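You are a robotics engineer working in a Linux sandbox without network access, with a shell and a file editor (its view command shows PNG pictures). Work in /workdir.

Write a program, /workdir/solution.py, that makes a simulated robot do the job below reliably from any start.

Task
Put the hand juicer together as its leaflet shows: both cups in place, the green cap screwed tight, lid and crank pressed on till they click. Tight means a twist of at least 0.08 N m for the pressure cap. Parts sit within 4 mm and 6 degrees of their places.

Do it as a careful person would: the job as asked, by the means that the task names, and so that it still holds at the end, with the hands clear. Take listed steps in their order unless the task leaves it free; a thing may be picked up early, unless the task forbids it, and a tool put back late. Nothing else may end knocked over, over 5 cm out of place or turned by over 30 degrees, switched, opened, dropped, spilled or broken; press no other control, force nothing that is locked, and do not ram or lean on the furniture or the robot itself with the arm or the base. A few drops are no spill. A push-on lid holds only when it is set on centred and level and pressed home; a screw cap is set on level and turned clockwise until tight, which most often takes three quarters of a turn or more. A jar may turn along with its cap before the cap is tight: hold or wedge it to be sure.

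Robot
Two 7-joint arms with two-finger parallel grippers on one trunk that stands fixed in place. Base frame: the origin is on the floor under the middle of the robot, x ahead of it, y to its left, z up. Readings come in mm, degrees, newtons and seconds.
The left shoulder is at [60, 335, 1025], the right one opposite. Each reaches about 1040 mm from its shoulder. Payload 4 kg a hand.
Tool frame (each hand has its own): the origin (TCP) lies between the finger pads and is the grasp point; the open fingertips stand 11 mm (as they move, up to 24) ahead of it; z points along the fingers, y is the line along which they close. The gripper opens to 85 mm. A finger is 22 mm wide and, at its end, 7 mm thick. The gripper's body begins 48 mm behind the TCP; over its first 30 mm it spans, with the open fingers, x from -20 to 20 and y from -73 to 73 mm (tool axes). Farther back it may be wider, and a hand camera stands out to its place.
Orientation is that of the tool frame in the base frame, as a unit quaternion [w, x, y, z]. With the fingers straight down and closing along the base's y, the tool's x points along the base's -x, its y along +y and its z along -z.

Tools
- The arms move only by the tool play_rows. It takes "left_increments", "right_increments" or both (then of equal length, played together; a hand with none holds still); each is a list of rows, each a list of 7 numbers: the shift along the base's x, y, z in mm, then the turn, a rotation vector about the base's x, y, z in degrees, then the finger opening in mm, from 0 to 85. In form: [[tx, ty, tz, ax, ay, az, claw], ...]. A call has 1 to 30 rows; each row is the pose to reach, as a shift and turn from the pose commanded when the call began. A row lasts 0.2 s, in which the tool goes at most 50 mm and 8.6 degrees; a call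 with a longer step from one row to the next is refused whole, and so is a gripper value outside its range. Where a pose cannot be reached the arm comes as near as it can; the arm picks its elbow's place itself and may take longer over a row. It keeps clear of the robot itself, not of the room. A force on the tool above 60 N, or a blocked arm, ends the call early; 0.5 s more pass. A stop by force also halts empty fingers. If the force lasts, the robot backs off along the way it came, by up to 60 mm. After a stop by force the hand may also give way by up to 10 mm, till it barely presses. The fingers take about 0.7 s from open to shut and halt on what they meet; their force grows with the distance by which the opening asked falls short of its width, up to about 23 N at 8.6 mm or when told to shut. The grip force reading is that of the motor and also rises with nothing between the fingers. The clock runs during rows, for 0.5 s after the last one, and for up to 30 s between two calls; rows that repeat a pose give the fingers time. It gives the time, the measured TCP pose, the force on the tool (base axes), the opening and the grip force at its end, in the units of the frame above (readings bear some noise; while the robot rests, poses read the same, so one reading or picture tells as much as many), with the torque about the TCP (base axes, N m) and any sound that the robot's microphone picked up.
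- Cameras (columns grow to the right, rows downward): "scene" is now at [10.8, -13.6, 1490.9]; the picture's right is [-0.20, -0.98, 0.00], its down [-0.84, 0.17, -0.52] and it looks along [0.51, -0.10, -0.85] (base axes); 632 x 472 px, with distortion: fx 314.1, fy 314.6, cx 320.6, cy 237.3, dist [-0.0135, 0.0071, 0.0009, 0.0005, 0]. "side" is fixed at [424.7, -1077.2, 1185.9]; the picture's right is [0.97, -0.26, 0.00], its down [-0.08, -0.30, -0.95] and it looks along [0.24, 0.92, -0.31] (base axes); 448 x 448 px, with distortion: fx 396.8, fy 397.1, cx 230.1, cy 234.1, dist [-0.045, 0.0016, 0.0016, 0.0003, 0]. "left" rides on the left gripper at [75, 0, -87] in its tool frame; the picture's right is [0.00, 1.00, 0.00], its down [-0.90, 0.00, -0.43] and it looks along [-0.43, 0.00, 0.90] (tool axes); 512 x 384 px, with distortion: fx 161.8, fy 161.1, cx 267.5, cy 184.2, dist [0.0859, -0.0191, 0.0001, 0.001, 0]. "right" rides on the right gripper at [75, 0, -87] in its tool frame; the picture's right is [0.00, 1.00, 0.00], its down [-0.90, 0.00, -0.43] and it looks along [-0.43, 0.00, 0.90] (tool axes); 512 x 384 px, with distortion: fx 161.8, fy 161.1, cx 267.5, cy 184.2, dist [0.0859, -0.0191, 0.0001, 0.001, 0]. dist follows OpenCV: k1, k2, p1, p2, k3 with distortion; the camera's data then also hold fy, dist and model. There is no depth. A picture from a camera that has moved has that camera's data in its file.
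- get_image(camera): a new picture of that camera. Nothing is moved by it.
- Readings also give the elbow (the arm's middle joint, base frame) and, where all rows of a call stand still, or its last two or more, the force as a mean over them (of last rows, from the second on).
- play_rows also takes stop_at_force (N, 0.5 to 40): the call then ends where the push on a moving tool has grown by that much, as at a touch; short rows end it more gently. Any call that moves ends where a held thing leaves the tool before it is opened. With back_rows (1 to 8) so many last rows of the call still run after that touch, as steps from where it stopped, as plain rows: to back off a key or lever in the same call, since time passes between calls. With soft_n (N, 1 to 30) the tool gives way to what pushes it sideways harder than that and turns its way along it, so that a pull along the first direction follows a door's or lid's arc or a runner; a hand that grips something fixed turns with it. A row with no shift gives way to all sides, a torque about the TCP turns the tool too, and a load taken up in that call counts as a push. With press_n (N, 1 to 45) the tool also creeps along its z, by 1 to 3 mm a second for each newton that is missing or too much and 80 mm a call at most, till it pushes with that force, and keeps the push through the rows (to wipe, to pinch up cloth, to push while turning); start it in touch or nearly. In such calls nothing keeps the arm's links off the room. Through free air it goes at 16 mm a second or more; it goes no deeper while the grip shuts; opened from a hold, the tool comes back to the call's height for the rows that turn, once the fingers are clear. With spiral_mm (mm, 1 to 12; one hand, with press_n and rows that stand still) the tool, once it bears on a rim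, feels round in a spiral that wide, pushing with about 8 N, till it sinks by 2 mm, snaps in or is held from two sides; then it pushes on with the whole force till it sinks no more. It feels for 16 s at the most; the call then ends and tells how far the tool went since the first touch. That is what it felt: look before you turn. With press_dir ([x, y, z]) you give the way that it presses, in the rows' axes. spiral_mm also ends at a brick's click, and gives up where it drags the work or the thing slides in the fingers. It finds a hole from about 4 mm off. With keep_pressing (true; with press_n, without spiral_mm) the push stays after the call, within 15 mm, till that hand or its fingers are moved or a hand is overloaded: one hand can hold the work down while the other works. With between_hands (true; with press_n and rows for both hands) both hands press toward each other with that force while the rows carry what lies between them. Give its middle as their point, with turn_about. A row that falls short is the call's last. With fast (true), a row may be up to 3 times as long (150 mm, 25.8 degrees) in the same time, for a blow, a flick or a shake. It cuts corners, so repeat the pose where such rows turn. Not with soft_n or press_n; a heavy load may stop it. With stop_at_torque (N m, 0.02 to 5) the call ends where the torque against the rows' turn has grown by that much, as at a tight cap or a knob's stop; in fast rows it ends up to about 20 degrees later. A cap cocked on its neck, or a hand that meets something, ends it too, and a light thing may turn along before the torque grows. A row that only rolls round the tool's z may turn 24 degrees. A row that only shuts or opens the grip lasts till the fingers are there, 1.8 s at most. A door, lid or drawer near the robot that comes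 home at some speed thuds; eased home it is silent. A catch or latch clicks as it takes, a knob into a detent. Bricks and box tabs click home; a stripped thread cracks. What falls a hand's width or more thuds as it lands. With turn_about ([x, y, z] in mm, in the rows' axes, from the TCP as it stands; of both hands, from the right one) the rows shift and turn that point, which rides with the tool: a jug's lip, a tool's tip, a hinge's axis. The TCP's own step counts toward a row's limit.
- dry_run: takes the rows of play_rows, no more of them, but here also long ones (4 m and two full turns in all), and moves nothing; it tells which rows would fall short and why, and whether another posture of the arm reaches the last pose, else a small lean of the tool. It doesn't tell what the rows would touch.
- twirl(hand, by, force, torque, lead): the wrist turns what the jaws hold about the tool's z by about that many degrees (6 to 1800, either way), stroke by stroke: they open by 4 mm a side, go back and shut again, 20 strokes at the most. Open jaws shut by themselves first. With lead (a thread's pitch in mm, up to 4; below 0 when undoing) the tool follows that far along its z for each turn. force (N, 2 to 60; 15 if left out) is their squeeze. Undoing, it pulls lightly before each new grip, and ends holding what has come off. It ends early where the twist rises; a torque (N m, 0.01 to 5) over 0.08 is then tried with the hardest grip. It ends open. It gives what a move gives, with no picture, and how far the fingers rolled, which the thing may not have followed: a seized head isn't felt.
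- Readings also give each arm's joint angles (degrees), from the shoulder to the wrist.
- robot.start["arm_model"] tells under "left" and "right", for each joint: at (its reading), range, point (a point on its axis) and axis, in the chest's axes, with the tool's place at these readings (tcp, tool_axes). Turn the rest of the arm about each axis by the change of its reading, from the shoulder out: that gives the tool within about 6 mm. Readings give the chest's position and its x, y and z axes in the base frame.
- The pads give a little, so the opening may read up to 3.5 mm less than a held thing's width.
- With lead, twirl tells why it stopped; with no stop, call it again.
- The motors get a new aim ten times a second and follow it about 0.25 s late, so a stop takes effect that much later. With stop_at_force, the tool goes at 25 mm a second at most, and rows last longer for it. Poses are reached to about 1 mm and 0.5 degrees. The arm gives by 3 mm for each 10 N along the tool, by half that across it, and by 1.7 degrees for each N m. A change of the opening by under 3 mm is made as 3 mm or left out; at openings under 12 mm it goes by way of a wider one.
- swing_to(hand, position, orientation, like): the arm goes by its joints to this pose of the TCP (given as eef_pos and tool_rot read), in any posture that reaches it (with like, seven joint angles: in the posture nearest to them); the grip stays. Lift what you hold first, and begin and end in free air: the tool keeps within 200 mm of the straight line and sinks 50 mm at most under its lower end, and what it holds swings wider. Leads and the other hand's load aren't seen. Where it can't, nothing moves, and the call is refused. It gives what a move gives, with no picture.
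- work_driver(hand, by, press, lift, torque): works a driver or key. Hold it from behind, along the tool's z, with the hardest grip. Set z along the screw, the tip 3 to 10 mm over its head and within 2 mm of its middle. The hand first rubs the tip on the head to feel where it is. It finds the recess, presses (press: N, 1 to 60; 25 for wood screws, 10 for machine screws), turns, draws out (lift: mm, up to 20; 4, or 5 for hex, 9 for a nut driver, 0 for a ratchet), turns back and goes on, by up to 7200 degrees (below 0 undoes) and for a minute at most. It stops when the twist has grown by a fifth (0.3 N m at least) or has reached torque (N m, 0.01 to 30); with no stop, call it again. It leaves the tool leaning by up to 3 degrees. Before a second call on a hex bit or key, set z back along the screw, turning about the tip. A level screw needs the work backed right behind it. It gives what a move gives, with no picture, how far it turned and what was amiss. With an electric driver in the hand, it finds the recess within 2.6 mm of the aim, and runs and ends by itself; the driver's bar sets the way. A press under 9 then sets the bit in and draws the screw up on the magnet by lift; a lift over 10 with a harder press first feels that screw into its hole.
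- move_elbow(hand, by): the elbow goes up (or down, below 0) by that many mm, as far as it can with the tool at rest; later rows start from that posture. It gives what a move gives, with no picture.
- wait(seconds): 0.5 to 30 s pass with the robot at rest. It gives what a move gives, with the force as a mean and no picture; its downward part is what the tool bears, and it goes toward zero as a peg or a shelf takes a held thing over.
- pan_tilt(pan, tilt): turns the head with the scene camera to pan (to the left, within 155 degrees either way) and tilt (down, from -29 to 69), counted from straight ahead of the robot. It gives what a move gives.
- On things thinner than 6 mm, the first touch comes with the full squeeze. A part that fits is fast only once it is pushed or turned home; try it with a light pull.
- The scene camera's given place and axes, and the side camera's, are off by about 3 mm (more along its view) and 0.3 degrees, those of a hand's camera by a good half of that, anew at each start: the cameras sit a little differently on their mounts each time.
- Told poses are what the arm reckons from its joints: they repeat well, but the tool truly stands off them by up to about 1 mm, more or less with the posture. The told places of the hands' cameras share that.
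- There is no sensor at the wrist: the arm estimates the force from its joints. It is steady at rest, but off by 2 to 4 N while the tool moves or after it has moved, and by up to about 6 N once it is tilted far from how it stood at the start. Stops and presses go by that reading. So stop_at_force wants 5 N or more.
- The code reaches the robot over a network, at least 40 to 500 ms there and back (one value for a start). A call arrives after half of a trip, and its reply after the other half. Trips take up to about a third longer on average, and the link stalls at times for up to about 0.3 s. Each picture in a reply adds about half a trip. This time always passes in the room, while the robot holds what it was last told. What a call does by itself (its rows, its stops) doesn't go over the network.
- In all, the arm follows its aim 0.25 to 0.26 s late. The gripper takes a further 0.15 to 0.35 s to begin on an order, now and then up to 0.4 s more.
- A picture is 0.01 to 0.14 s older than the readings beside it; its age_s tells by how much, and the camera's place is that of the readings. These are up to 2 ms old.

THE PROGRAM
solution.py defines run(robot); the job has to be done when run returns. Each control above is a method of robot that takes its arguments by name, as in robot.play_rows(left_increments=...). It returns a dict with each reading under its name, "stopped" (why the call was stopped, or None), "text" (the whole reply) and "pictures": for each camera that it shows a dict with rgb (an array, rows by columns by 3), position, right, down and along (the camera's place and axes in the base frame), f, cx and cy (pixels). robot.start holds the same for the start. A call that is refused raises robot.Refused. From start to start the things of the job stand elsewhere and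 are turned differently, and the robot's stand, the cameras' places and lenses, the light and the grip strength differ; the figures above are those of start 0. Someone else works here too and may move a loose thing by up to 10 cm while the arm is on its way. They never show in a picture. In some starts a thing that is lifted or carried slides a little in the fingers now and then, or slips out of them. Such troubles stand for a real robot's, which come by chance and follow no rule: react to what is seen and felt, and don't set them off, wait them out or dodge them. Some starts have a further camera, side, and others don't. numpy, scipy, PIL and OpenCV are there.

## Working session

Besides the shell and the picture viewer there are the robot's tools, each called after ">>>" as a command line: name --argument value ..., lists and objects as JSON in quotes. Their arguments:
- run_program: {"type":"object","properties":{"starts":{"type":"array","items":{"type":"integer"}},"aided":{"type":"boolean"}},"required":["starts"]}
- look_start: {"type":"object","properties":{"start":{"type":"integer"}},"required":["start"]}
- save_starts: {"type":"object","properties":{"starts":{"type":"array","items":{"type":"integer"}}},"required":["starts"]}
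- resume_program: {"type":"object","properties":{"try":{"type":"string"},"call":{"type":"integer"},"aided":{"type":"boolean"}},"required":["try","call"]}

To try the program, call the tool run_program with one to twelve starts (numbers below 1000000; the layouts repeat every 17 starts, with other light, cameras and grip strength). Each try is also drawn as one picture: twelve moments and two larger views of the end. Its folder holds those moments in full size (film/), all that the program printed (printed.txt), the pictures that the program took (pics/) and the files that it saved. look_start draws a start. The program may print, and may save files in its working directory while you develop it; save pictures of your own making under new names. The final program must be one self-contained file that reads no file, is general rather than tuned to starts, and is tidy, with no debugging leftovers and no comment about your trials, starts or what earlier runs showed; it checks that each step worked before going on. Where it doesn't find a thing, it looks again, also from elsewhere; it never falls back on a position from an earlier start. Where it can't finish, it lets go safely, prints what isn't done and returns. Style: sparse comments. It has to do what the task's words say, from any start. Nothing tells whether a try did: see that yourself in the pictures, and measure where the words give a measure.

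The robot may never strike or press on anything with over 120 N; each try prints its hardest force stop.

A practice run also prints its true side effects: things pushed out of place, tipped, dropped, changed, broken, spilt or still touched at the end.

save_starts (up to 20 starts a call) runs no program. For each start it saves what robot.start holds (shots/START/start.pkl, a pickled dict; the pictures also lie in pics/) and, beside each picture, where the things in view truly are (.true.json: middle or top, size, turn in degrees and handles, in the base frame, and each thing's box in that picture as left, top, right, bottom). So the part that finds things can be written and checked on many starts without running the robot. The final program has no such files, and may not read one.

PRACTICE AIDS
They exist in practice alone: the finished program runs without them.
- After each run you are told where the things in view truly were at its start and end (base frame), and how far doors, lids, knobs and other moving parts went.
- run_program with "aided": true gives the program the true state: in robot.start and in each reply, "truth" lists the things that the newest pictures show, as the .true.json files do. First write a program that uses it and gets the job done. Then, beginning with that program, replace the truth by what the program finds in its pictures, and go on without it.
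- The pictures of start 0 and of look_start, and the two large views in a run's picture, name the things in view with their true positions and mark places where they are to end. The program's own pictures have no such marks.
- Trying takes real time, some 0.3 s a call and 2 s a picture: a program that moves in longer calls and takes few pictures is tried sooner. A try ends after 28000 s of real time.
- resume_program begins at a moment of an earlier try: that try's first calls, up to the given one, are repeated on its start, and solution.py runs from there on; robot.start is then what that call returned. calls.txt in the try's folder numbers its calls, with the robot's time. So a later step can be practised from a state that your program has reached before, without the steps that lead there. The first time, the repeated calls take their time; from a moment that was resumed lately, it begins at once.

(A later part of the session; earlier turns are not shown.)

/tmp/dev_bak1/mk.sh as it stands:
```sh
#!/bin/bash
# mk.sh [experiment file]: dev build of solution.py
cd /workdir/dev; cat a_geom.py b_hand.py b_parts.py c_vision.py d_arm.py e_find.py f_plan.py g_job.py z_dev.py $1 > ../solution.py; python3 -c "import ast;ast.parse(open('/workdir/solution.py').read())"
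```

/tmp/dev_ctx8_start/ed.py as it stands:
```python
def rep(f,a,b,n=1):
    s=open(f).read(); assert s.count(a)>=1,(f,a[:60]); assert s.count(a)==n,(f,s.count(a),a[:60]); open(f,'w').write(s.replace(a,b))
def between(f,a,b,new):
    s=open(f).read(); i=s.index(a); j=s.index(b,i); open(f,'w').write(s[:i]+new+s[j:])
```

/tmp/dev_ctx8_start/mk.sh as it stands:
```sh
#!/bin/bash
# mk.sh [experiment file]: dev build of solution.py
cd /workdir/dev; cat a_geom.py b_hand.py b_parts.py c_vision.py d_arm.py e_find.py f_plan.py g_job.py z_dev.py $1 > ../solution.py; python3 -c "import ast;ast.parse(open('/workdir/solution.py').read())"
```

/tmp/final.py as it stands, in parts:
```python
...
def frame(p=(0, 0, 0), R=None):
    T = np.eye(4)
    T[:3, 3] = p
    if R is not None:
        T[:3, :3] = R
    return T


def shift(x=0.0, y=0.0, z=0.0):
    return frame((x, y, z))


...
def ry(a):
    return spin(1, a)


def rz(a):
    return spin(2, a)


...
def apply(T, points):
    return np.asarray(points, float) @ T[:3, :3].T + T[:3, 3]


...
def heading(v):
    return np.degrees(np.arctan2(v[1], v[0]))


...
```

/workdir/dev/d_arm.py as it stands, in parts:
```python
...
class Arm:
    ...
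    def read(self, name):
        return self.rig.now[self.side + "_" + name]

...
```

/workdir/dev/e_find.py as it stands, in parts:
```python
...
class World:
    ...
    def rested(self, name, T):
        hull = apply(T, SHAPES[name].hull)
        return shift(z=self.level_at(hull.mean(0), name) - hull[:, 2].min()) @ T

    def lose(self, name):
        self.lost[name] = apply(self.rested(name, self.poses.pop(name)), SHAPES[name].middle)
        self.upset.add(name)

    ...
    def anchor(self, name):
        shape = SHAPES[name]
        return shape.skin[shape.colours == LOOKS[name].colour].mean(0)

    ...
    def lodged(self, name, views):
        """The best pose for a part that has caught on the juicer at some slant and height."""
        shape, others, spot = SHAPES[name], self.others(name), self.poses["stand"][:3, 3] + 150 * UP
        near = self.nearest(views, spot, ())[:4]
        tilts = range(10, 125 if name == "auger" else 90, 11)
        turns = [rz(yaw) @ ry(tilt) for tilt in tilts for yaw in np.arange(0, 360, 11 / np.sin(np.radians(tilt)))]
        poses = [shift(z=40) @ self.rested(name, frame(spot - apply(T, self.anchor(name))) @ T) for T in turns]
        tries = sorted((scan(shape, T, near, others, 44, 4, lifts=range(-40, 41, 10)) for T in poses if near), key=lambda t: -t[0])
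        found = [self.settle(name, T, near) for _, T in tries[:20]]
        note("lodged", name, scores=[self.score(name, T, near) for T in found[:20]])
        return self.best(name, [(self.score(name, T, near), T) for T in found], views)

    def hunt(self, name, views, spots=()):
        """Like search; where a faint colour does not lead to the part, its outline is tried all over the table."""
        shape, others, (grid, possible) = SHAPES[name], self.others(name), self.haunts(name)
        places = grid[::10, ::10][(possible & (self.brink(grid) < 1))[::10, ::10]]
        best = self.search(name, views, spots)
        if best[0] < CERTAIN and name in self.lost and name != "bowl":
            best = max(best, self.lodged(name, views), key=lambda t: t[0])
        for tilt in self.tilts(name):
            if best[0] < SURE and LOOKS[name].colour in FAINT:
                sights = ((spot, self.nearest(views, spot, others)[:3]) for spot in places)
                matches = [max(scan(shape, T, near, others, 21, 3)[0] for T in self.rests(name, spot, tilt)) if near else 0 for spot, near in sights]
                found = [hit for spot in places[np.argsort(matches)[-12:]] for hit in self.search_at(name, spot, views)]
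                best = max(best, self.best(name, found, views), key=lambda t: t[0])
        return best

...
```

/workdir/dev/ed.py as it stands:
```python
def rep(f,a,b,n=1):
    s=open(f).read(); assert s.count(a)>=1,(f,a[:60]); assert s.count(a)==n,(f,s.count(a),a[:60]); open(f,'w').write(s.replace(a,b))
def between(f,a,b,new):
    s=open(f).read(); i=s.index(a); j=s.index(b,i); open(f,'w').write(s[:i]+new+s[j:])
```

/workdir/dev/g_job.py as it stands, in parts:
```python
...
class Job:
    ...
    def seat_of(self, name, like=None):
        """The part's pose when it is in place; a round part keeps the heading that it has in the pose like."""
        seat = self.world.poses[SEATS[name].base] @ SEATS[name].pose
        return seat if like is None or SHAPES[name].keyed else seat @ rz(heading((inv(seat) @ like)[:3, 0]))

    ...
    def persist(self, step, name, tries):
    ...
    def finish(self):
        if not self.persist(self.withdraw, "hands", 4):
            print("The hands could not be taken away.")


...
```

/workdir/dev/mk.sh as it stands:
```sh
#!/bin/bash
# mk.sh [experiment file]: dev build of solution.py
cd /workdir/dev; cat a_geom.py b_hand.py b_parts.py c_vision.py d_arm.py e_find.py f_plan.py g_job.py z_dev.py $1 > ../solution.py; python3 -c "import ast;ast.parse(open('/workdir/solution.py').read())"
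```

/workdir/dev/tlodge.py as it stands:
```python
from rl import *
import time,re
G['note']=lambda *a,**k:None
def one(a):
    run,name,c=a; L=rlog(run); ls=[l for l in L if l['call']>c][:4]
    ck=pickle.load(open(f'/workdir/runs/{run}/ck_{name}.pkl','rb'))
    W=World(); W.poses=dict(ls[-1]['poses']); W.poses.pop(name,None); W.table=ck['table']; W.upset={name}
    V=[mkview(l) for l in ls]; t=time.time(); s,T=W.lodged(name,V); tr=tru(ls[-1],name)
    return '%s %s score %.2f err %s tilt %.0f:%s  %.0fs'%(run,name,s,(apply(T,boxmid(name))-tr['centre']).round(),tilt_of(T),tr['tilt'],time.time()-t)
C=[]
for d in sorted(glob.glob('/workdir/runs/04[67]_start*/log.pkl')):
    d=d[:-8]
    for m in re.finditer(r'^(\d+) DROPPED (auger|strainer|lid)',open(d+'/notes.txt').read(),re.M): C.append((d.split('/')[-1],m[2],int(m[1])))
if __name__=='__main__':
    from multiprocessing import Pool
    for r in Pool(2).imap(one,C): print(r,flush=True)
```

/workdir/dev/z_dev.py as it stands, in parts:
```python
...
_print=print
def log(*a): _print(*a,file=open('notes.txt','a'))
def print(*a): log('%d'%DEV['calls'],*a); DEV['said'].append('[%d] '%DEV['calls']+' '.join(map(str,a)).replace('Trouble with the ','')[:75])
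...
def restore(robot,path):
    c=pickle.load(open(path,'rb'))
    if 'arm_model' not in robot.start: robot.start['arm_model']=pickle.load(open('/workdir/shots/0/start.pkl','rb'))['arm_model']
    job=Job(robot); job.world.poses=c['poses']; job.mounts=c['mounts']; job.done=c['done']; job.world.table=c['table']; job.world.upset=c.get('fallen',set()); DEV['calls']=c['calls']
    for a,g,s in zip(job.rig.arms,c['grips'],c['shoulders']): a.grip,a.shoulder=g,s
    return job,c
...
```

```bash
cd /workdir/dev; cp e_find.py e_find_051.bak; cat > t.py <<'EOF'
from ed import *
rep('e_find.py','''        tilts = range(10, 125 if name == "auger" else 90, 11)
        turns = [rz(yaw) @ ry(tilt) for tilt in tilts for yaw in np.arange(0, 360, 11 / np.sin(np.radians(tilt)))]
        poses = [shift(z=40) @ self.rested(name, frame(spot - apply(T, self.anchor(name))) @ T) for T in turns]
''','''        tilts, facing = range(10, {"auger": 125, "bowl": 45}.get(name, 90), 11), heading(self.poses["stand"][:3, 0])
        turns = [rz(yaw) @ ry(tilt) @ rz(facing + swing - yaw) for swing in ((0, -12, 12) if name == "bowl" else (0,))
                 for tilt in tilts for yaw in np.arange(0, 360, 11 / np.sin(np.radians(tilt)))]
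        centre = shape.middle if name == "bowl" else self.anchor(name)
        poses = [shift(z=40) @ self.rested(name, frame(spot - apply(T, centre)) @ T) for T in turns]
''')
rep('e_find.py',''' and name in self.lost and name != "bowl":''',''' and name in self.lost:''')
EOF
python3 t.py
cat > tlodge2.py <<'EOF'
from tlodge import *
C=[('051_start325','bowl',108),('051_start333','bowl',112)]+C
if __name__=='__main__':
    from multiprocessing import Pool
    for r in Pool(2).imap(one,C): print(r,flush=True)
EOF
time python3 tlodge2.py; cat x13.py; grep -n "DROPPED" -A12 /workdir/runs/051_start325*/notes.txt | head -40
```

```text
051_start325 bowl score 0.37 err [-1. -2.  0.] tilt 16:16  14s
051_start333 bowl score 0.39 err [ 0. -1. -0.] tilt 15:15  14s
046_start271 lid score 0.48 err [0. 0. 0.] tilt 49:49  13s
047_start274 auger score 0.49 err [-1. -0. -0.] tilt 102:103  13s
047_start275 auger score 0.58 err [ 1. -1.  0.] tilt 0:0  13s
047_start276 strainer score 0.55 err [-1.  2. -1.] tilt 47:47  11s
047_start276 auger score 0.48 err [-1.  1. -1.] tilt 53:54  13s
047_start278 strainer score 0.65 err [1. 0. 0.] tilt 32:32  12s
047_start278 auger score 0.06 err [102. 349. 917.] tilt 119:80  14s
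047_start279 auger score 0.36 err [-0. -2.  0.] tilt 102:102  14s
047_start280 strainer score 0.33 err [-3.  1. -7.] tilt 41:45  12s
047_start280 auger score 0.44 err [-1.  0. -0.] tilt 63:63  14s
047_start281 strainer score 0.55 err [ 0. -2. -1.] tilt 47:47  12s
047_start281 lid score 0.50 err [ 1. -2. -1.] tilt 48:49  14s

def experiment(robot):
    rng=np.random.default_rng(int(np.asarray(robot.start['pictures']['scene']['rgb'],np.int64).sum())%100003)
    todo={'auger',str(rng.choice(['strainer','lid','pusher','crank','bowl','cap']))}; log('will drop',todo)
    insert,put=Job.insert,Job.put_in_place
    def dropping(self):
        load,arm,name=self.load,self.load.arm,self.load.name
        if name in todo:
            todo.discard(name); off=apply(rz(rng.uniform(0,360)),(rng.uniform(3,35),0,0))
            self.bring(frame(off)@shift(z=SEATS[name].entry+16)@self.seat_of(name,load.plan.goal)@inv(load.pose))
            self.rig.set_grip(arm,load.width+22); self.rig.go(arm,[shift(z=30)@arm.pose]); self.rig.set_grip(arm,0)
            log('%d DROPPED'%DEV['calls'],name,_fmt(off))
            self.world.poses[name]=shift(z=-30)@arm.pose@load.pose
            raise Trouble('it slipped out of the fingers')
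        return insert(self)
    def flipping(self,name):
        if name=='strainer' and 'flip' in todo:
            todo.discard('flip')
            for tilt in (69,180):
                views=self.locate(name)
                if abs(tilt_of(self.world.poses[name])-tilt)<25: continue
                pl=self.planner(name); goals,prices=pl.free_places(ry(tilt)); rolls=range(0,360,30) if tilt<180 else (0,)
                plan=pl.plan([P@rz(a) for P in goals for a in rolls],np.repeat(prices,len(rolls)),30,lambda g:g.hold.price)
                if not plan: break
                self.pick(name,plan,views); self.set_down(plan.goal)
            log('%d DROPPED'%DEV['calls'],'flip',tilt_of(self.world.poses[name])); self.world.lose(name)
        return put(self,name)
    Job.insert,Job.put_in_place=dropping,flipping
    Lost.tries=12
    _run(robot)
41:108 DROPPED bowl [25.6 17.4 0.00]
42-108 Trouble with the bowl: it slipped out of the fingers.
43-   [109] move_elbow left
44-   [112] swing_to left
45-125 200s wide bowl: score=0.14 at=[633.3 -59.0 837.0] 
46-131 234s located bowl: score=0.19 by=0.00 err[-5.0 -1.3 -8.2] tilt 6:16 yaw -0.3
47-143 260s wide bowl: score=0.15 at=[642.5 -48.0 836.9] err[-5.0 -1.3 -8.2] tilt 6:16 yaw -0.3
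48-   [148] move_elbow left
49-151 301s located bowl: score=0.12 by=0.00 err[2.8 9.1 -8.2] tilt 7:16 yaw -0.7
50-   [153] swing_to left
51-175 347s wide bowl: score=0.13 at=[628.4 -60.3 834.2] err[2.8 9.1 -8.2] tilt 7:16 yaw -0.7
52-181 382s located bowl: score=0.15 by=0.00 err[-7.5 -1.0 -11.5] tilt 3:16 yaw 5.6
53-204 421s wide bowl: score=0.11 at=[644.0 -55.4 831.3] err[-7.5 -1.0 -11.5] tilt 3:16 yaw 5.6
real	1m39.405s
user	2m45.254s
sys	0m27.153s
```

```bash
cd /workdir/dev; cat z_dev.py; grep -n "DROPPED bowl" /workdir/runs/051_*/notes.txt
```

```text
# ---------------------------------------------------------------- DEV ONLY
import pickle, time as _time
TN={'bowl':'juicer bowl','lid':'juicer lid','seal':'seal ring','cap':'pressure cap','stand':'juicer stand','board':'juicer board','leaflet':'juicer leaflet'}
DEV=dict(calls=0,truth={},job=None,log=[],trace=[],said=[])
_print=print
def log(*a): _print(*a,file=open('notes.txt','a'))
def print(*a): log('%d'%DEV['calls'],*a); DEV['said'].append('[%d] '%DEV['calls']+' '.join(map(str,a)).replace('Trouble with the ','')[:75])
_call=Rig.call
def _dev_call(self,name,**o):
    r=_call(self,name,**o); DEV['calls']+=1
    tr=r.pop('truth',None); tr=tr['things'] if isinstance(tr,dict) else tr
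    for t in tr or (): DEV['truth'][t['name']]=dict(t,call=DEV['calls'])
    if name=='get_image':
        c=o['camera']; j=DEV['job']
        DEV['log'].append(dict(call=DEV['calls'],camera=c,pic=dict(r['pictures'][c],rgb=cv2.imencode('.png',r['pictures'][c]['rgb'])[1]),hands={a.side:(a.pose,a.read('opening')) for a in self.arms},truth=dict(DEV['truth']),poses=dict(j.world.poses),mounts=copy.deepcopy(j.mounts)))
    if r['stopped'] and 'as much as was asked' not in r['stopped'] and 'torque grew' not in r['stopped']: log('   [%d] stopped: %s'%(DEV['calls'],str(r['stopped'])[:110]))
    for line in r['text'].split('\n'):
        if any(w in line.lower() for w in ('sound','heard','short','click')): log('   [%d] %s'%(DEV['calls'],line[:200]))
    if name in('swing_to','move_elbow'): log('   [%d] %s %s'%(DEV['calls'],name,o['hand']))
    if name!='get_image': DEV['trace'].append((DEV['calls'],r['time'],name,{k:v for k,v in o.items() if 'incr' not in k},r['stopped'],{a.side:(a.pose,a.read('opening'),a.read('ft_force'),a.read('joint angles')) for a in self.arms}))
    return r
Rig.call=_dev_call
def _reaches(self,arm,poses):
    rows=self.rows(arm,arm.pose,poses[::-(len(poses)//30+1)][::-1]); DEV['calls']+=1
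    try: t=self.robot.dry_run(**{arm.side+'_increments':rows})['text']
    except self.robot.Refused as e: log('   dry refused',e); return True
    if 'fall short' in t: log('   [%d] of %d: %s'%(DEV['calls'],len(rows),t[:230]))
    return 'fall short' not in t
Rig.reaches=_reaches
_init=Job.__init__
def _dev_init(self,robot): _init(self,robot); DEV['job']=self
Job.__init__=_dev_init
def _fmt(v):
    if isinstance(v,(float,np.floating)): return '%.2f'%v
    if isinstance(v,(np.ndarray,list,tuple)): return '['+' '.join('%.1f'%x if isinstance(x,(float,np.floating)) and abs(x)>=1 else _fmt(x) for x in v)+']'
    return str(v)
def _err(name):
    t=DEV['truth'].get(TN.get(name,name)); P=DEV['job'].world.poses.get(name)
    if t is None or P is None: return ''
    h=SHAPES[name].hull; e=apply(P,(h.min(0)+h.max(0))/2)-t['centre']
    return 'err[%.1f %.1f %.1f] tilt %.0f:%s'%(*e,tilt_of(P),t.get('tilt'))+(' yaw %.1f'%wrap(heading(P[:3,0])-t['yaw']) if SHAPES[name].keyed and tilt_of(P)<20 else '')+(' (old)' if t['call']<DEV['calls']-1 else '')
def note(what,name,**k):
    log('%d %.0fs %s %s: %s %s'%(DEV['calls'],DEV['job'].rig.now['time'],what,name,' '.join('%s=%s'%(a,_fmt(b)) for a,b in k.items()),_err(name)))
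def peek(job,arm):
    if arm: job.picture(arm)
def checkpoint(job,tag,**k):
    pickle.dump(dict(calls=DEV['calls'],poses=job.world.poses,mounts=job.mounts,done=job.done,table=job.world.table,fallen=job.world.upset,grips=[a.grip for a in job.rig.arms],shoulders=[a.shoulder for a in job.rig.arms],**k),open('ck_%s.pkl'%tag.replace(' ','_'),'wb'))
def restore(robot,path):
    c=pickle.load(open(path,'rb'))
    if 'arm_model' not in robot.start: robot.start['arm_model']=pickle.load(open('/workdir/shots/0/start.pkl','rb'))['arm_model']
    job=Job(robot); job.world.poses=c['poses']; job.mounts=c['mounts']; job.done=c['done']; job.world.table=c['table']; job.world.upset=c.get('fallen',set()); DEV['calls']=c['calls']
    for a,g,s in zip(job.rig.arms,c['grips'],c['shoulders']): a.grip,a.shoulder=g,s
    return job,c
_run=run
def run(robot):
    try: (globals().get('experiment') or _run)(robot)
    except Exception:
        import traceback; log(traceback.format_exc()); _print(traceback.format_exc()[-500:])
    finally:
        pickle.dump(DEV['log'],open('log.pkl','wb')); pickle.dump(DEV['trace'],open('trace.pkl','wb'))
        _print('done %d; '%len(DEV['job'].done)+' '.join(DEV['said'][:6]))
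def from_truth(job,name):
    t=DEV['truth'][TN.get(name,name)]; h=SHAPES[name].hull; m=(h.min(0)+h.max(0))/2; R=rz(t['yaw'])
    job.world.poses[name]=frame(vec(*t['centre'][:2],t['foot_top_z'][0])-apply(R,m*vec(1,1,0)))@R
def tshow(*names):
    log('   ',DEV['calls'],' | '.join('%s %s y%d t%d z%s'%(n,_fmt(t['centre'][:2]),t['yaw'],t['tilt'],t['foot_top_z'][0]) for n in names for t in [DEV['truth'][TN.get(n,n)]]))
/workdir/runs/051_start325/notes.txt:41:108 DROPPED bowl [25.6 17.4 0.00]
/workdir/runs/051_start329/notes.txt:45:112 DROPPED bowl [17.9 6.0 0.00]
/workdir/runs/051_start333/notes.txt:47:112 DROPPED bowl [21.8 -8.8 0.00]
/workdir/runs/051_start339/notes.txt:51:141 DROPPED bowl [3.4 -5.2 0.00]
```

```bash
cd /workdir/dev; cat > x15.py <<'EOF'

def experiment(robot):
    t=robot.start['time']
    for run,c in (('051_start325',108),('051_start333',112)):
        tr=pickle.load(open(f'/workdir/runs/{run}/trace.pkl','rb'))
        row=[r for r in tr if r[0]<=c][-1]
        if np.abs(row[5]['left'][0][:3,3]-robot.start['left_eef_pos']).max()<5 and np.abs(row[5]['right'][0][:3,3]-robot.start['right_eef_pos']).max()<5: break
    log(run)
    job,ck=restore(robot,f'/workdir/runs/{run}/ck_bowl.pkl')
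    for a in job.rig.arms: a.grip=round(a.read('opening'))
    job.world.poses['bowl']=shift(20,10,36)@job.seat_of('bowl'); job.world.lose('bowl')
    _print(job.persist(job.install,'bowl',12), job.persist(job.install,'cap',12), job.persist(job.centre,'bowl',3))
    job.finish()
EOF
./mk.sh x15.py; ls /workdir/runs | tail -9; sed -n 104,112p /workdir/runs/051_start325/calls.txt | cut -c1-150
```

```text
050_start319
051_start325
051_start329
051_start330
051_start332
051_start333
051_start336
051_start338
051_start339
104 171.8 s play_rows
105 172.8 s play_rows
106 174.3 s play_rows
107 175.3 s play_rows
108 176.9 s play_rows
109 178.9 s move_elbow
110 180.2 s play_rows
111 183.7 s play_rows
112 186.5 s swing_to
```

>>> resume_program --try "051_start325" --call 108 --aided true

```text
start 325: the program ran to its end; ended at 525 s after 189 calls; force stops 0; side effects: none; picture: runs/052_start325/film.png
truly, at the start (base frame, mm): juicer stand middle [617.0, -75.0, 804.0], turned -91.0 degrees; juice cup middle [570.0, -409.0, 784.0], turned -82.0 degrees; juicer bowl middle [517.0, 289.0, 792.0], turned -94.0 degrees; seal ring middle [470.0, 104.0, 756.0], turned -142.0 degrees; auger middle [431.0, -403.0, 823.0], turned 48.0 degrees; strainer middle [687.0, -297.0, 788.0], turned -91.0 degrees; pulp cup middle [474.0, -110.0, 784.0], turned -90.0 degrees; pusher middle [738.0, -117.0, 773.0], turned 102.0 degrees; juicer lid middle [702.0, -438.0, 779.0], turned -96.0 degrees; crank middle [631.0, 111.0, 765.0], turned 48.0 degrees; pressure cap middle [755.0, 171.0, 761.0], turned -122.0 degrees; juicer board middle [597.0, -74.0, 748.0], turned -91.0 degrees
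truly, at the end (base frame, mm): juicer stand middle [617.0, -75.0, 804.0], turned -91.0 degrees; juice cup middle [614.0, -193.0, 790.0], turned -69.0 degrees; juicer bowl middle [626.0, -75.0, 872.0], turned -92.0 degrees; seal ring middle [470.0, 104.0, 756.0], turned -142.0 degrees; auger middle [431.0, -403.0, 823.0], turned 48.0 degrees; strainer middle [687.0, -297.0, 788.0], turned -91.0 degrees; pulp cup middle [620.0, 43.0, 790.0], turned 13.0 degrees; pusher middle [738.0, -117.0, 773.0], turned 102.0 degrees; juicer lid middle [702.0, -438.0, 779.0], turned -96.0 degrees; crank middle [631.0, 111.0, 765.0], turned 48.0 degrees; pressure cap middle [619.0, 29.0, 866.0], turned 164.0 degrees; kitchen cloth middle [638.0, -711.0, 763.0], its own corners [[606.0, -807.0, 746.0], [680.0, -779.0, 741.0], [649.0, -630.0, 741.0], [530.0, -682.0, 741.0]], 24% lying open
True True True
done 4;
```

>>> resume_program --try "051_start333" --call 112 --aided true

```text
start 333: the program ran to its end; ended at 517 s after 180 calls; force stops 0; side effects: none; picture: runs/053_start333/film.png
truly, at the start (base frame, mm): juicer stand middle [564.0, -19.0, 804.0], turned -90.0 degrees; juice cup middle [425.0, -219.0, 784.0], turned -90.0 degrees; juicer bowl middle [579.0, 374.0, 792.0], turned 78.0 degrees; seal ring middle [366.0, 103.0, 752.0], turned -108.0 degrees; auger middle [417.0, -390.0, 823.0], turned -36.0 degrees; strainer middle [707.0, -289.0, 788.0], turned -7.0 degrees; pulp cup middle [389.0, 190.0, 784.0], turned 114.0 degrees; pusher middle [540.0, -215.0, 773.0], turned -81.0 degrees; juicer lid middle [591.0, -440.0, 777.0], turned -90.0 degrees; crank middle [358.0, -13.0, 758.0], turned -165.0 degrees; pressure cap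 middle [686.0, 42.0, 761.0], turned 110.0 degrees; juicer board middle [544.0, -19.0, 748.0], turned -90.0 degrees
truly, at the end (base frame, mm): juicer stand middle [564.0, -19.0, 804.0], turned -90.0 degrees; juice cup middle [565.0, -137.0, 790.0], turned 46.0 degrees; juicer bowl middle [573.0, -19.0, 872.0], turned -90.0 degrees; seal ring middle [366.0, 103.0, 752.0], turned -108.0 degrees; auger middle [417.0, -390.0, 823.0], turned -36.0 degrees; strainer middle [707.0, -289.0, 788.0], turned -7.0 degrees; pulp cup middle [562.0, 99.0, 790.0], turned 99.0 degrees; pusher middle [540.0, -215.0, 773.0], turned -81.0 degrees; juicer lid middle [591.0, -440.0, 777.0], turned -90.0 degrees; crank middle [358.0, -13.0, 758.0], turned -165.0 degrees; pressure cap middle [564.0, 85.0, 865.0], turned -178.0 degrees; kitchen cloth middle [588.0, -761.0, 763.0], its own corners [[556.0, -857.0, 746.0], [630.0, -829.0, 741.0], [599.0, -680.0, 741.0], [480.0, -732.0, 741.0]], 24% lying open
True True True
done 4;
```

```bash
cd /workdir/dev; python3 fin.py; cp ../solution.py ../final_v3.py; cd ..; python3 -m pyflakes solution.py 2>/dev/null | head; grep -n "note(\|peek(\|checkpoint(\|DEV\|open(\|pickle\|truth" solution.py | head; cat dev/judge.py
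```

```text
unused in creases {'gap'}
never used: set()
2134 lines, longest 149
"""judge.py RUN: errors of the end state from the last truth in log.pkl (aided dev runs)."""
from rl import *
import glob
for d in sorted(glob.glob('/workdir/runs/%s_*'%sys.argv[1])):
    try: t=pickle.load(open(d+'/log.pkl','rb'))[-1]['truth']
    except Exception as e: print(d,e); continue
    S=frame(t['juicer stand']['centre'])@rz(t['juicer stand']['yaw']); out=[]
    for n,p in (('pulp cup',(-118,0)),('juice cup',(118,0)),('juicer bowl',(0,10)),('pressure cap',(-103.5,0)),('seal ring',(0,0)),('strainer',(0,0)),('auger',(0,0)),('juicer lid',(0,0)),('pusher',(0,35)),('crank',(0,-33))):
        e=apply(inv(S),vec(*t[n]['centre']))[:2]-p
        out.append('%s %.1f/%s'%(n.split()[-1][:4],norm(e),t[n].get('tilt'))+('/y%.0f'%wrap(t[n]['yaw']-t['juicer stand']['yaw']) if n in('juicer bowl','juicer lid','crank') else ''))
    print(d[-9:],' '.join(out))
```

>>> run_program --starts '[340,341,342,343,344,345,346,347,348]'

```text
start 340: the program ran to its end; ended at 1047 s after 641 calls; force stops 0; side effects: none; picture: runs/054_start340/film.png
truly, at the start (base frame, mm): juicer stand middle [650.0, -94.0, 804.0], turned -91.0 degrees; juice cup middle [547.0, -334.0, 784.0], turned -165.0 degrees; juicer bowl middle [745.0, 275.0, 792.0], turned -17.0 degrees; seal ring middle [512.0, -7.0, 756.0], turned -4.0 degrees; auger middle [486.0, -423.0, 823.0], turned -156.0 degrees; strainer middle [825.0, -375.0, 781.0], turned 2.0 degrees; pulp cup middle [487.0, 117.0, 784.0], turned -12.0 degrees; pusher middle [477.0, -260.0, 773.0], turned 78.0 degrees; juicer lid middle [649.0, -479.0, 779.0], turned -80.0 degrees; crank middle [483.0, -103.0, 764.0], turned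 121.0 degrees; pressure cap middle [796.0, 55.0, 761.0], turned 175.0 degrees; juicer board middle [630.0, -94.0, 748.0], turned -91.0 degrees
truly, at the end (base frame, mm): juicer stand middle [650.0, -94.0, 804.0], turned -91.0 degrees; juice cup middle [646.0, -213.0, 790.0], turned -157.0 degrees; juicer bowl middle [660.0, -95.0, 872.0], turned -92.0 degrees; seal ring middle [650.0, -95.0, 841.0], turned -82.0 degrees; auger middle [650.0, -95.0, 921.0], turned -51.0 degrees; strainer middle [651.0, -95.0, 882.0], turned 179.0 degrees; pulp cup middle [654.0, 24.0, 790.0], turned 1.0 degrees; pusher middle [685.0, -96.0, 949.0], turned -38.0 degrees; juicer lid middle [650.0, -95.0, 928.0], turned -91.0 degrees; crank middle [617.0, -94.0, 995.0], turned -92.0 degrees; pressure cap middle [653.0, 9.0, 865.0], turned 99.0 degrees
Trouble with the pulp cup: it is no longer where it was.

start 341: the program ran to its end; ended at 1234 s after 640 calls; force stops 0; side effects: none; picture: runs/054_start341/film.png
truly, at the start (base frame, mm): juicer stand middle [660.0, -59.0, 804.0], turned -94.0 degrees; juice cup middle [768.0, -346.0, 784.0], turned 63.0 degrees; juicer bowl middle [617.0, 344.0, 792.0], turned -84.0 degrees; seal ring middle [679.0, 152.0, 756.0], turned 122.0 degrees; auger middle [488.0, -138.0, 823.0], turned -75.0 degrees; strainer middle [830.0, -258.0, 775.0], turned 50.0 degrees; pulp cup middle [518.0, 117.0, 784.0], turned 90.0 degrees; pusher middle [579.0, -264.0, 773.0], turned -136.0 degrees; juicer lid middle [580.0, -385.0, 779.0], turned 107.0 degrees; crank middle [489.0, -42.0, 764.0], turned 18.0 degrees; pressure cap middle [799.0, 53.0, 761.0], turned 60.0 degrees; juicer board middle [640.0, -57.0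, 748.0], turned -94.0 degrees
truly, at the end (base frame, mm): juicer stand middle [660.0, -59.0, 804.0], turned -94.0 degrees; juice cup middle [653.0, -177.0, 790.0], turned 153.0 degrees; juicer bowl middle [669.0, -59.0, 872.0], turned -94.0 degrees; seal ring middle [659.0, -58.0, 841.0], turned 9.0 degrees; auger middle [659.0, -58.0, 921.0], turned -4.0 degrees; strainer middle [659.0, -58.0, 882.0], turned 49.0 degrees; pulp cup middle [667.0, 60.0, 790.0], turned 162.0 degrees; pusher middle [695.0, -61.0, 947.0], turned 27.0 degrees; juicer lid middle [660.0, -58.0, 927.0], turned -96.0 degrees; crank middle [627.0, -56.0, 995.0], turned -94.0 degrees; pressure cap middle [667.0, 45.0, 865.0], turned -10.0 degrees
Trouble with the bowl: it slipped out of the fingers.
Trouble with the pusher: it slipped out of the fingers.

start 342: the program ran to its end; ended at 1075 s after 677 calls; force stops 0; side effects: none; picture: runs/054_start342/film.png
truly, at the start (base frame, mm): juicer stand middle [617.0, -75.0, 804.0], turned -91.0 degrees; juice cup middle [570.0, -409.0, 784.0], turned -82.0 degrees; juicer bowl middle [517.0, 289.0, 792.0], turned -94.0 degrees; seal ring middle [470.0, 104.0, 756.0], turned -142.0 degrees; auger middle [431.0, -403.0, 823.0], turned 48.0 degrees; strainer middle [687.0, -297.0, 788.0], turned -91.0 degrees; pulp cup middle [474.0, -110.0, 784.0], turned -90.0 degrees; pusher middle [738.0, -117.0, 773.0], turned 102.0 degrees; juicer lid middle [702.0, -438.0, 779.0], turned -96.0 degrees; crank middle [631.0, 111.0, 765.0], turned 48.0 degrees; pressure cap middle [755.0, 171.0, 761.0], turned -122.0 degrees; juicer board middle [597.0, -74.0, 748.0], turned -91.0 degrees
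truly, at the end (base frame, mm): juicer stand middle [617.0, -75.0, 804.0], turned -91.0 degrees; juice cup middle [614.0, -193.0, 790.0], turned -83.0 degrees; juicer bowl middle [627.0, -75.0, 872.0], turned -91.0 degrees; seal ring middle [618.0, -75.0, 841.0], turned -146.0 degrees; auger middle [618.0, -75.0, 921.0], turned 68.0 degrees; strainer middle [617.0, -76.0, 882.0], turned -3.0 degrees; pulp cup middle [621.0, 42.0, 790.0], turned 13.0 degrees; pusher middle [653.0, -77.0, 947.0], turned 175.0 degrees; juicer lid middle [617.0, -75.0, 927.0], turned -91.0 degrees; crank middle [585.0, -75.0, 995.0], turned -91.0 degrees; pressure cap middle [619.0, 29.0, 865.0], turned 162.0 degrees; kitchen cloth middle [638.0, -711.0, 763.0], its own corners [[606.0, -807.0, 746.0], [680.0, -779.0, 741.0], [649.0, -630.0, 741.0], [530.0, -682.0, 741.0]], 24% lying open
Trouble with the juice cup: it slipped out of the fingers.
Trouble with the strainer: it slipped out of the fingers.
Trouble with the auger: it slipped out of the fingers.

start 343: the program ran to its end; ended at 1105 s after 709 calls; force stops 0; side effects: none; picture: runs/054_start343/film.png
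truly, at the start (base frame, mm): juicer stand middle [494.0, -13.0, 804.0], turned -90.0 degrees; juice cup middle [708.0, -153.0, 767.0], turned 105.0 degrees; juicer bowl middle [499.0, 339.0, 792.0], turned -170.0 degrees; seal ring middle [665.0, -77.0, 744.0], turned 115.0 degrees; auger middle [491.0, -234.0, 823.0], turned 161.0 degrees; strainer middle [707.0, -286.0, 775.0], turned -110.0 degrees; pulp cup middle [313.0, 196.0, 784.0], turned -157.0 degrees; pusher middle [353.0, -72.0, 773.0], turned 121.0 degrees; juicer lid middle [430.0, -432.0, 778.0], turned -132.0 degrees; crank middle [349.0, 60.0, 765.0], turned -64.0 degrees; pressure cap middle [661.0, 157.0, 755.0], turned -93.0 degrees; juicer board middle [474.0, -13.0, 748.0], turned -90.0 degrees
truly, at the end (base frame, mm): juicer stand middle [494.0, -13.0, 804.0], turned -90.0 degrees; juice cup middle [493.0, -130.0, 790.0], turned 95.0 degrees; juicer bowl middle [503.0, -14.0, 872.0], turned -90.0 degrees; seal ring middle [492.0, -14.0, 841.0], turned 131.0 degrees; auger middle [493.0, -14.0, 921.0], turned -63.0 degrees; strainer middle [493.0, -14.0, 882.0], turned -171.0 degrees; pulp cup middle [494.0, 104.0, 790.0], turned 128.0 degrees; pusher middle [528.0, -16.0, 949.0], turned -180.0 degrees; juicer lid middle [493.0, -15.0, 928.0], turned -90.0 degrees; crank middle [460.0, -13.0, 995.0], turned -92.0 degrees; pressure cap middle [493.0, 90.0, 865.0], turned 84.0 degrees; kitchen cloth middle [537.0, -761.0, 763.0], its own corners [[506.0, -857.0, 746.0], [579.0, -829.0, 741.0], [549.0, -681.0, 741.0], [430.0, -732.0, 741.0]], 24% lying open

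start 344: the program ran to its end; ended at 1391 s after 781 calls; force stops 0; side effects: none; picture: runs/054_start344/film.png
truly, at the start (base frame, mm): juicer stand middle [509.0, 94.0, 804.0], turned -91.0 degrees; juice cup middle [330.0, -91.0, 784.0], turned 81.0 degrees; juicer bowl middle [556.0, 502.0, 792.0], turned 3.0 degrees; seal ring middle [377.0, -5.0, 756.0], turned -1.0 degrees; auger middle [412.0, -158.0, 823.0], turned 8.0 degrees; strainer middle [704.0, -171.0, 775.0], turned 57.0 degrees; pulp cup middle [426.0, 302.0, 784.0], turned -107.0 degrees; pusher middle [651.0, 144.0, 773.0], turned -59.0 degrees; juicer lid middle [536.0, -277.0, 779.0], turned 162.0 degrees; crank middle [660.0, 47.0, 758.0], turned -21.0 degrees; pressure cap middle [563.0, 361.0, 761.0], turned -47.0 degrees; juicer board middle [489.0, 94.0, 748.0], turned -91.0 degrees
truly, at the end (base frame, mm): juicer stand middle [509.0, 94.0, 804.0], turned -91.0 degrees; juice cup middle [507.0, -24.0, 790.0], turned 71.0 degrees; juicer bowl middle [520.0, 94.0, 872.0], turned -92.0 degrees; seal ring middle [510.0, 94.0, 841.0], turned 132.0 degrees; auger middle [509.0, 94.0, 921.0], turned 125.0 degrees; strainer middle [510.0, 94.0, 882.0], turned -120.0 degrees; pulp cup middle [512.0, 212.0, 790.0], turned -49.0 degrees; pusher middle [545.0, 92.0, 949.0], turned 71.0 degrees; juicer lid middle [510.0, 95.0, 928.0], turned -93.0 degrees; crank middle [476.0, 96.0, 995.0], turned -92.0 degrees; pressure cap middle [513.0, 198.0, 865.0], turned -48.0 degrees; kitchen cloth middle [537.0, -661.0, 763.0], its own corners [[506.0, -757.0, 746.0], [579.0, -729.0, 741.0], [549.0, -581.0, 741.0], [430.0, -632.0, 741.0]], 24% lying open
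Trouble with the juice cup: it slipped out of the fingers.
Trouble with the strainer: it is no longer where it was.
Trouble with the lid: it slid in the fingers.

start 345: the program ran to its end; ended at 891 s after 548 calls; force stops 0; side effects: none; picture: runs/054_start345/film.png
truly, at the start (base frame, mm): juicer stand middle [644.0, -48.0, 804.0], turned -90.0 degrees; juice cup middle [610.0, -263.0, 784.0], turned -141.0 degrees; juicer bowl middle [639.0, 285.0, 792.0], turned 6.0 degrees; seal ring middle [474.0, 68.0, 756.0], turned 147.0 degrees; auger middle [500.0, -297.0, 823.0], turned -70.0 degrees; strainer middle [757.0, -287.0, 788.0], turned 6.0 degrees; pulp cup middle [502.0, 151.0, 784.0], turned -90.0 degrees; pusher middle [501.0, -198.0, 773.0], turned -94.0 degrees; juicer lid middle [627.0, -386.0, 779.0], turned -90.0 degrees; crank middle [499.0, -47.0, 765.0], turned 131.0 degrees; pressure cap middle [631.0, 168.0, 761.0], turned 122.0 degrees; juicer board middle [624.0, -48.0, 748.0], turned -90.0 degrees
truly, at the end (base frame, mm): juicer stand middle [644.0, -48.0, 804.0], turned -90.0 degrees; juice cup middle [644.0, -166.0, 790.0], turned -140.0 degrees; juicer bowl middle [654.0, -49.0, 872.0], turned -89.0 degrees; seal ring middle [644.0, -49.0, 841.0], turned 162.0 degrees; auger middle [644.0, -49.0, 921.0], turned 20.0 degrees; strainer middle [644.0, -49.0, 882.0], turned 97.0 degrees; pulp cup middle [643.0, 69.0, 790.0], turned -14.0 degrees; pusher middle [680.0, -48.0, 949.0], turned 174.0 degrees; juicer lid middle [644.0, -49.0, 928.0], turned -89.0 degrees; crank middle [611.0, -50.0, 995.0], turned -89.0 degrees; pressure cap middle [643.0, 55.0, 865.0], turned 138.0 degrees
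Trouble with the strainer: it is no longer where it was.

start 346: the program ran to its end; ended at 997 s after 598 calls; force stops 0; side effects: none; picture: runs/054_start346/film.png
truly, at the start (base frame, mm): juicer stand middle [514.0, 96.0, 804.0], turned -88.0 degrees; juice cup middle [472.0, -115.0, 784.0], turned 4.0 degrees; juicer bowl middle [451.0, 479.0, 792.0], turned 57.0 degrees; seal ring middle [320.0, 209.0, 754.0], turned -156.0 degrees; auger middle [344.0, -24.0, 823.0], turned 147.0 degrees; strainer middle [659.0, -141.0, 788.0], turned -77.0 degrees; pulp cup middle [649.0, 330.0, 784.0], turned -73.0 degrees; pusher middle [376.0, -270.0, 773.0], turned -78.0 degrees; juicer lid middle [487.0, -310.0, 779.0], turned -83.0 degrees; crank middle [355.0, 272.0, 765.0], turned 41.0 degrees; pressure cap middle [531.0, 282.0, 761.0], turned -10.0 degrees; juicer board middle [494.0, 95.0, 748.0], turned -88.0 degrees
truly, at the end (base frame, mm): juicer stand middle [514.0, 95.0, 804.0], turned -88.0 degrees; juice cup middle [519.0, -22.0, 790.0], turned 151.0 degrees; juicer bowl middle [524.0, 96.0, 872.0], turned -88.0 degrees; seal ring middle [514.0, 95.0, 841.0], turned -41.0 degrees; auger middle [514.0, 95.0, 921.0], turned -76.0 degrees; strainer middle [513.0, 96.0, 882.0], turned 1.0 degrees; pulp cup middle [509.0, 213.0, 790.0], turned -55.0 degrees; pusher middle [549.0, 96.0, 949.0], turned 88.0 degrees; juicer lid middle [513.0, 96.0, 928.0], turned -89.0 degrees; crank middle [481.0, 95.0, 995.0], turned -89.0 degrees; pressure cap middle [510.0, 200.0, 865.0], turned -48.0 degrees; kitchen cloth middle [538.0, -661.0, 763.0], its own corners [[506.0, -757.0, 746.0], [579.0, -729.0, 741.0], [549.0, -580.0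, 741.0], [430.0, -632.0, 741.0]], 24% lying open
Trouble with the juice cup: it slipped out of the fingers.
Trouble with the seal: the right arm cannot get there.

start 347: the program ran to its end; ended at 1120 s after 575 calls; force stops 0; side effects: none; picture: runs/054_start347/film.png
truly, at the start (base frame, mm): juicer stand middle [569.0, -112.0, 804.0], turned -88.0 degrees; juice cup middle [406.0, -256.0, 784.0], turned -63.0 degrees; juicer bowl middle [552.0, 279.0, 792.0], turned -62.0 degrees; seal ring middle [388.0, -24.0, 756.0], turned 69.0 degrees; auger middle [401.0, -424.0, 823.0], turned 137.0 degrees; strainer middle [702.0, -376.0, 788.0], turned -113.0 degrees; pulp cup middle [421.0, 82.0, 784.0], turned -88.0 degrees; pusher middle [463.0, -507.0, 773.0], turned 160.0 degrees; juicer lid middle [552.0, -381.0, 779.0], turned -2.0 degrees; crank middle [362.0, 67.0, 757.0], turned -170.0 degrees; pressure cap middle [709.0, -133.0, 761.0], turned 116.0 degrees; juicer board middle [549.0, -113.0, 748.0], turned -88.0 degrees
truly, at the end (base frame, mm): juicer stand middle [569.0, -112.0, 804.0], turned -88.0 degrees; juice cup middle [573.0, -230.0, 790.0], turned 171.0 degrees; juicer bowl middle [579.0, -110.0, 872.0], turned -88.0 degrees; seal ring middle [569.0, -111.0, 841.0], turned 88.0 degrees; auger middle [569.0, -111.0, 921.0], turned 153.0 degrees; strainer middle [569.0, -110.0, 882.0], turned 173.0 degrees; pulp cup middle [565.0, 4.0, 790.0], turned 5.0 degrees; pusher middle [604.0, -110.0, 947.0], turned -65.0 degrees; juicer lid middle [569.0, -110.0, 927.0], turned -89.0 degrees; crank middle [536.0, -111.0, 995.0], turned -89.0 degrees; pressure cap middle [566.0, -6.0, 865.0], turned 102.0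 degrees
Trouble with the juice cup: it slipped out of the fingers.

start 348: the program ran to its end; ended at 1068 s after 563 calls; force stops 0; side effects: none; picture: runs/054_start348/film.png
truly, at the start (base frame, mm): juicer stand middle [572.0, 29.0, 804.0], turned -86.0 degrees; juice cup middle [342.0, -253.0, 767.0], turned -86.0 degrees; juicer bowl middle [465.0, 365.0, 792.0], turned 16.0 degrees; seal ring middle [425.0, 130.0, 756.0], turned -86.0 degrees; auger middle [447.0, -369.0, 823.0], turned 123.0 degrees; strainer middle [660.0, -186.0, 788.0], turned -86.0 degrees; pulp cup middle [420.0, 220.0, 784.0], turned -86.0 degrees; pusher middle [693.0, 93.0, 773.0], turned 169.0 degrees; juicer lid middle [642.0, -352.0, 779.0], turned 151.0 degrees; crank middle [409.0, -50.0, 764.0], turned 127.0 degrees; pressure cap middle [607.0, 242.0, 761.0], turned -10.0 degrees; juicer board middle [552.0, 28.0, 748.0], turned -86.0 degrees
truly, at the end (base frame, mm): juicer stand middle [572.0, 29.0, 804.0], turned -86.0 degrees; juice cup middle [578.0, -88.0, 790.0], turned 64.0 degrees; juicer bowl middle [582.0, 29.0, 872.0], turned -86.0 degrees; seal ring middle [572.0, 29.0, 841.0], turned -68.0 degrees; auger middle [572.0, 29.0, 921.0], turned 111.0 degrees; strainer middle [572.0, 29.0, 882.0], turned 54.0 degrees; pulp cup middle [565.0, 147.0, 790.0], turned -11.0 degrees; pusher middle [607.0, 31.0, 947.0], turned 158.0 degrees; juicer lid middle [572.0, 29.0, 927.0], turned -86.0 degrees; crank middle [539.0, 27.0, 995.0], turned -88.0 degrees; pressure cap middle [565.0, 133.0, 865.0], turned 10.0 degrees; kitchen cloth middle [588.0, -661.0, 763.0], its own corners [[556.0, -757.0, 746.0], [629.0, -729.0, 741.0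], [599.0, -580.0, 741.0], [480.0, -632.0, 741.0]], 24% lying open
Trouble with the crank: the left arm cannot get there.
```

```bash
cd /workdir; cat runs/0{39,4[0-5],48,49,54}_*/printed.txt runs/0{4[0-5],49}_*/notes.txt 2>/dev/null | grep -o "with the [a-z ]*: it sl[a-z]*" | sort | uniq -c | sort -rn; ls runs/054_start342; cat runs/054_start342/printed.txt
```

```text
     12 with the crank: it slipped
      9 with the lid: it slipped
      8 with the juice cup: it slipped
      6 with the bowl: it slipped
      6 with the auger: it slipped
      5 with the strainer: it slipped
      3 with the pusher: it slipped
      2 with the pulp cup: it slipped
      1 with the seal: it slipped
      1 with the lid: it slid
      1 with the cap: it slipped
calls.txt
film
film.png
pics
printed.txt
solution.py
Trouble with the juice cup: it slipped out of the fingers.
Trouble with the strainer: it slipped out of the fingers.
Trouble with the auger: it slipped out of the fingers.
```

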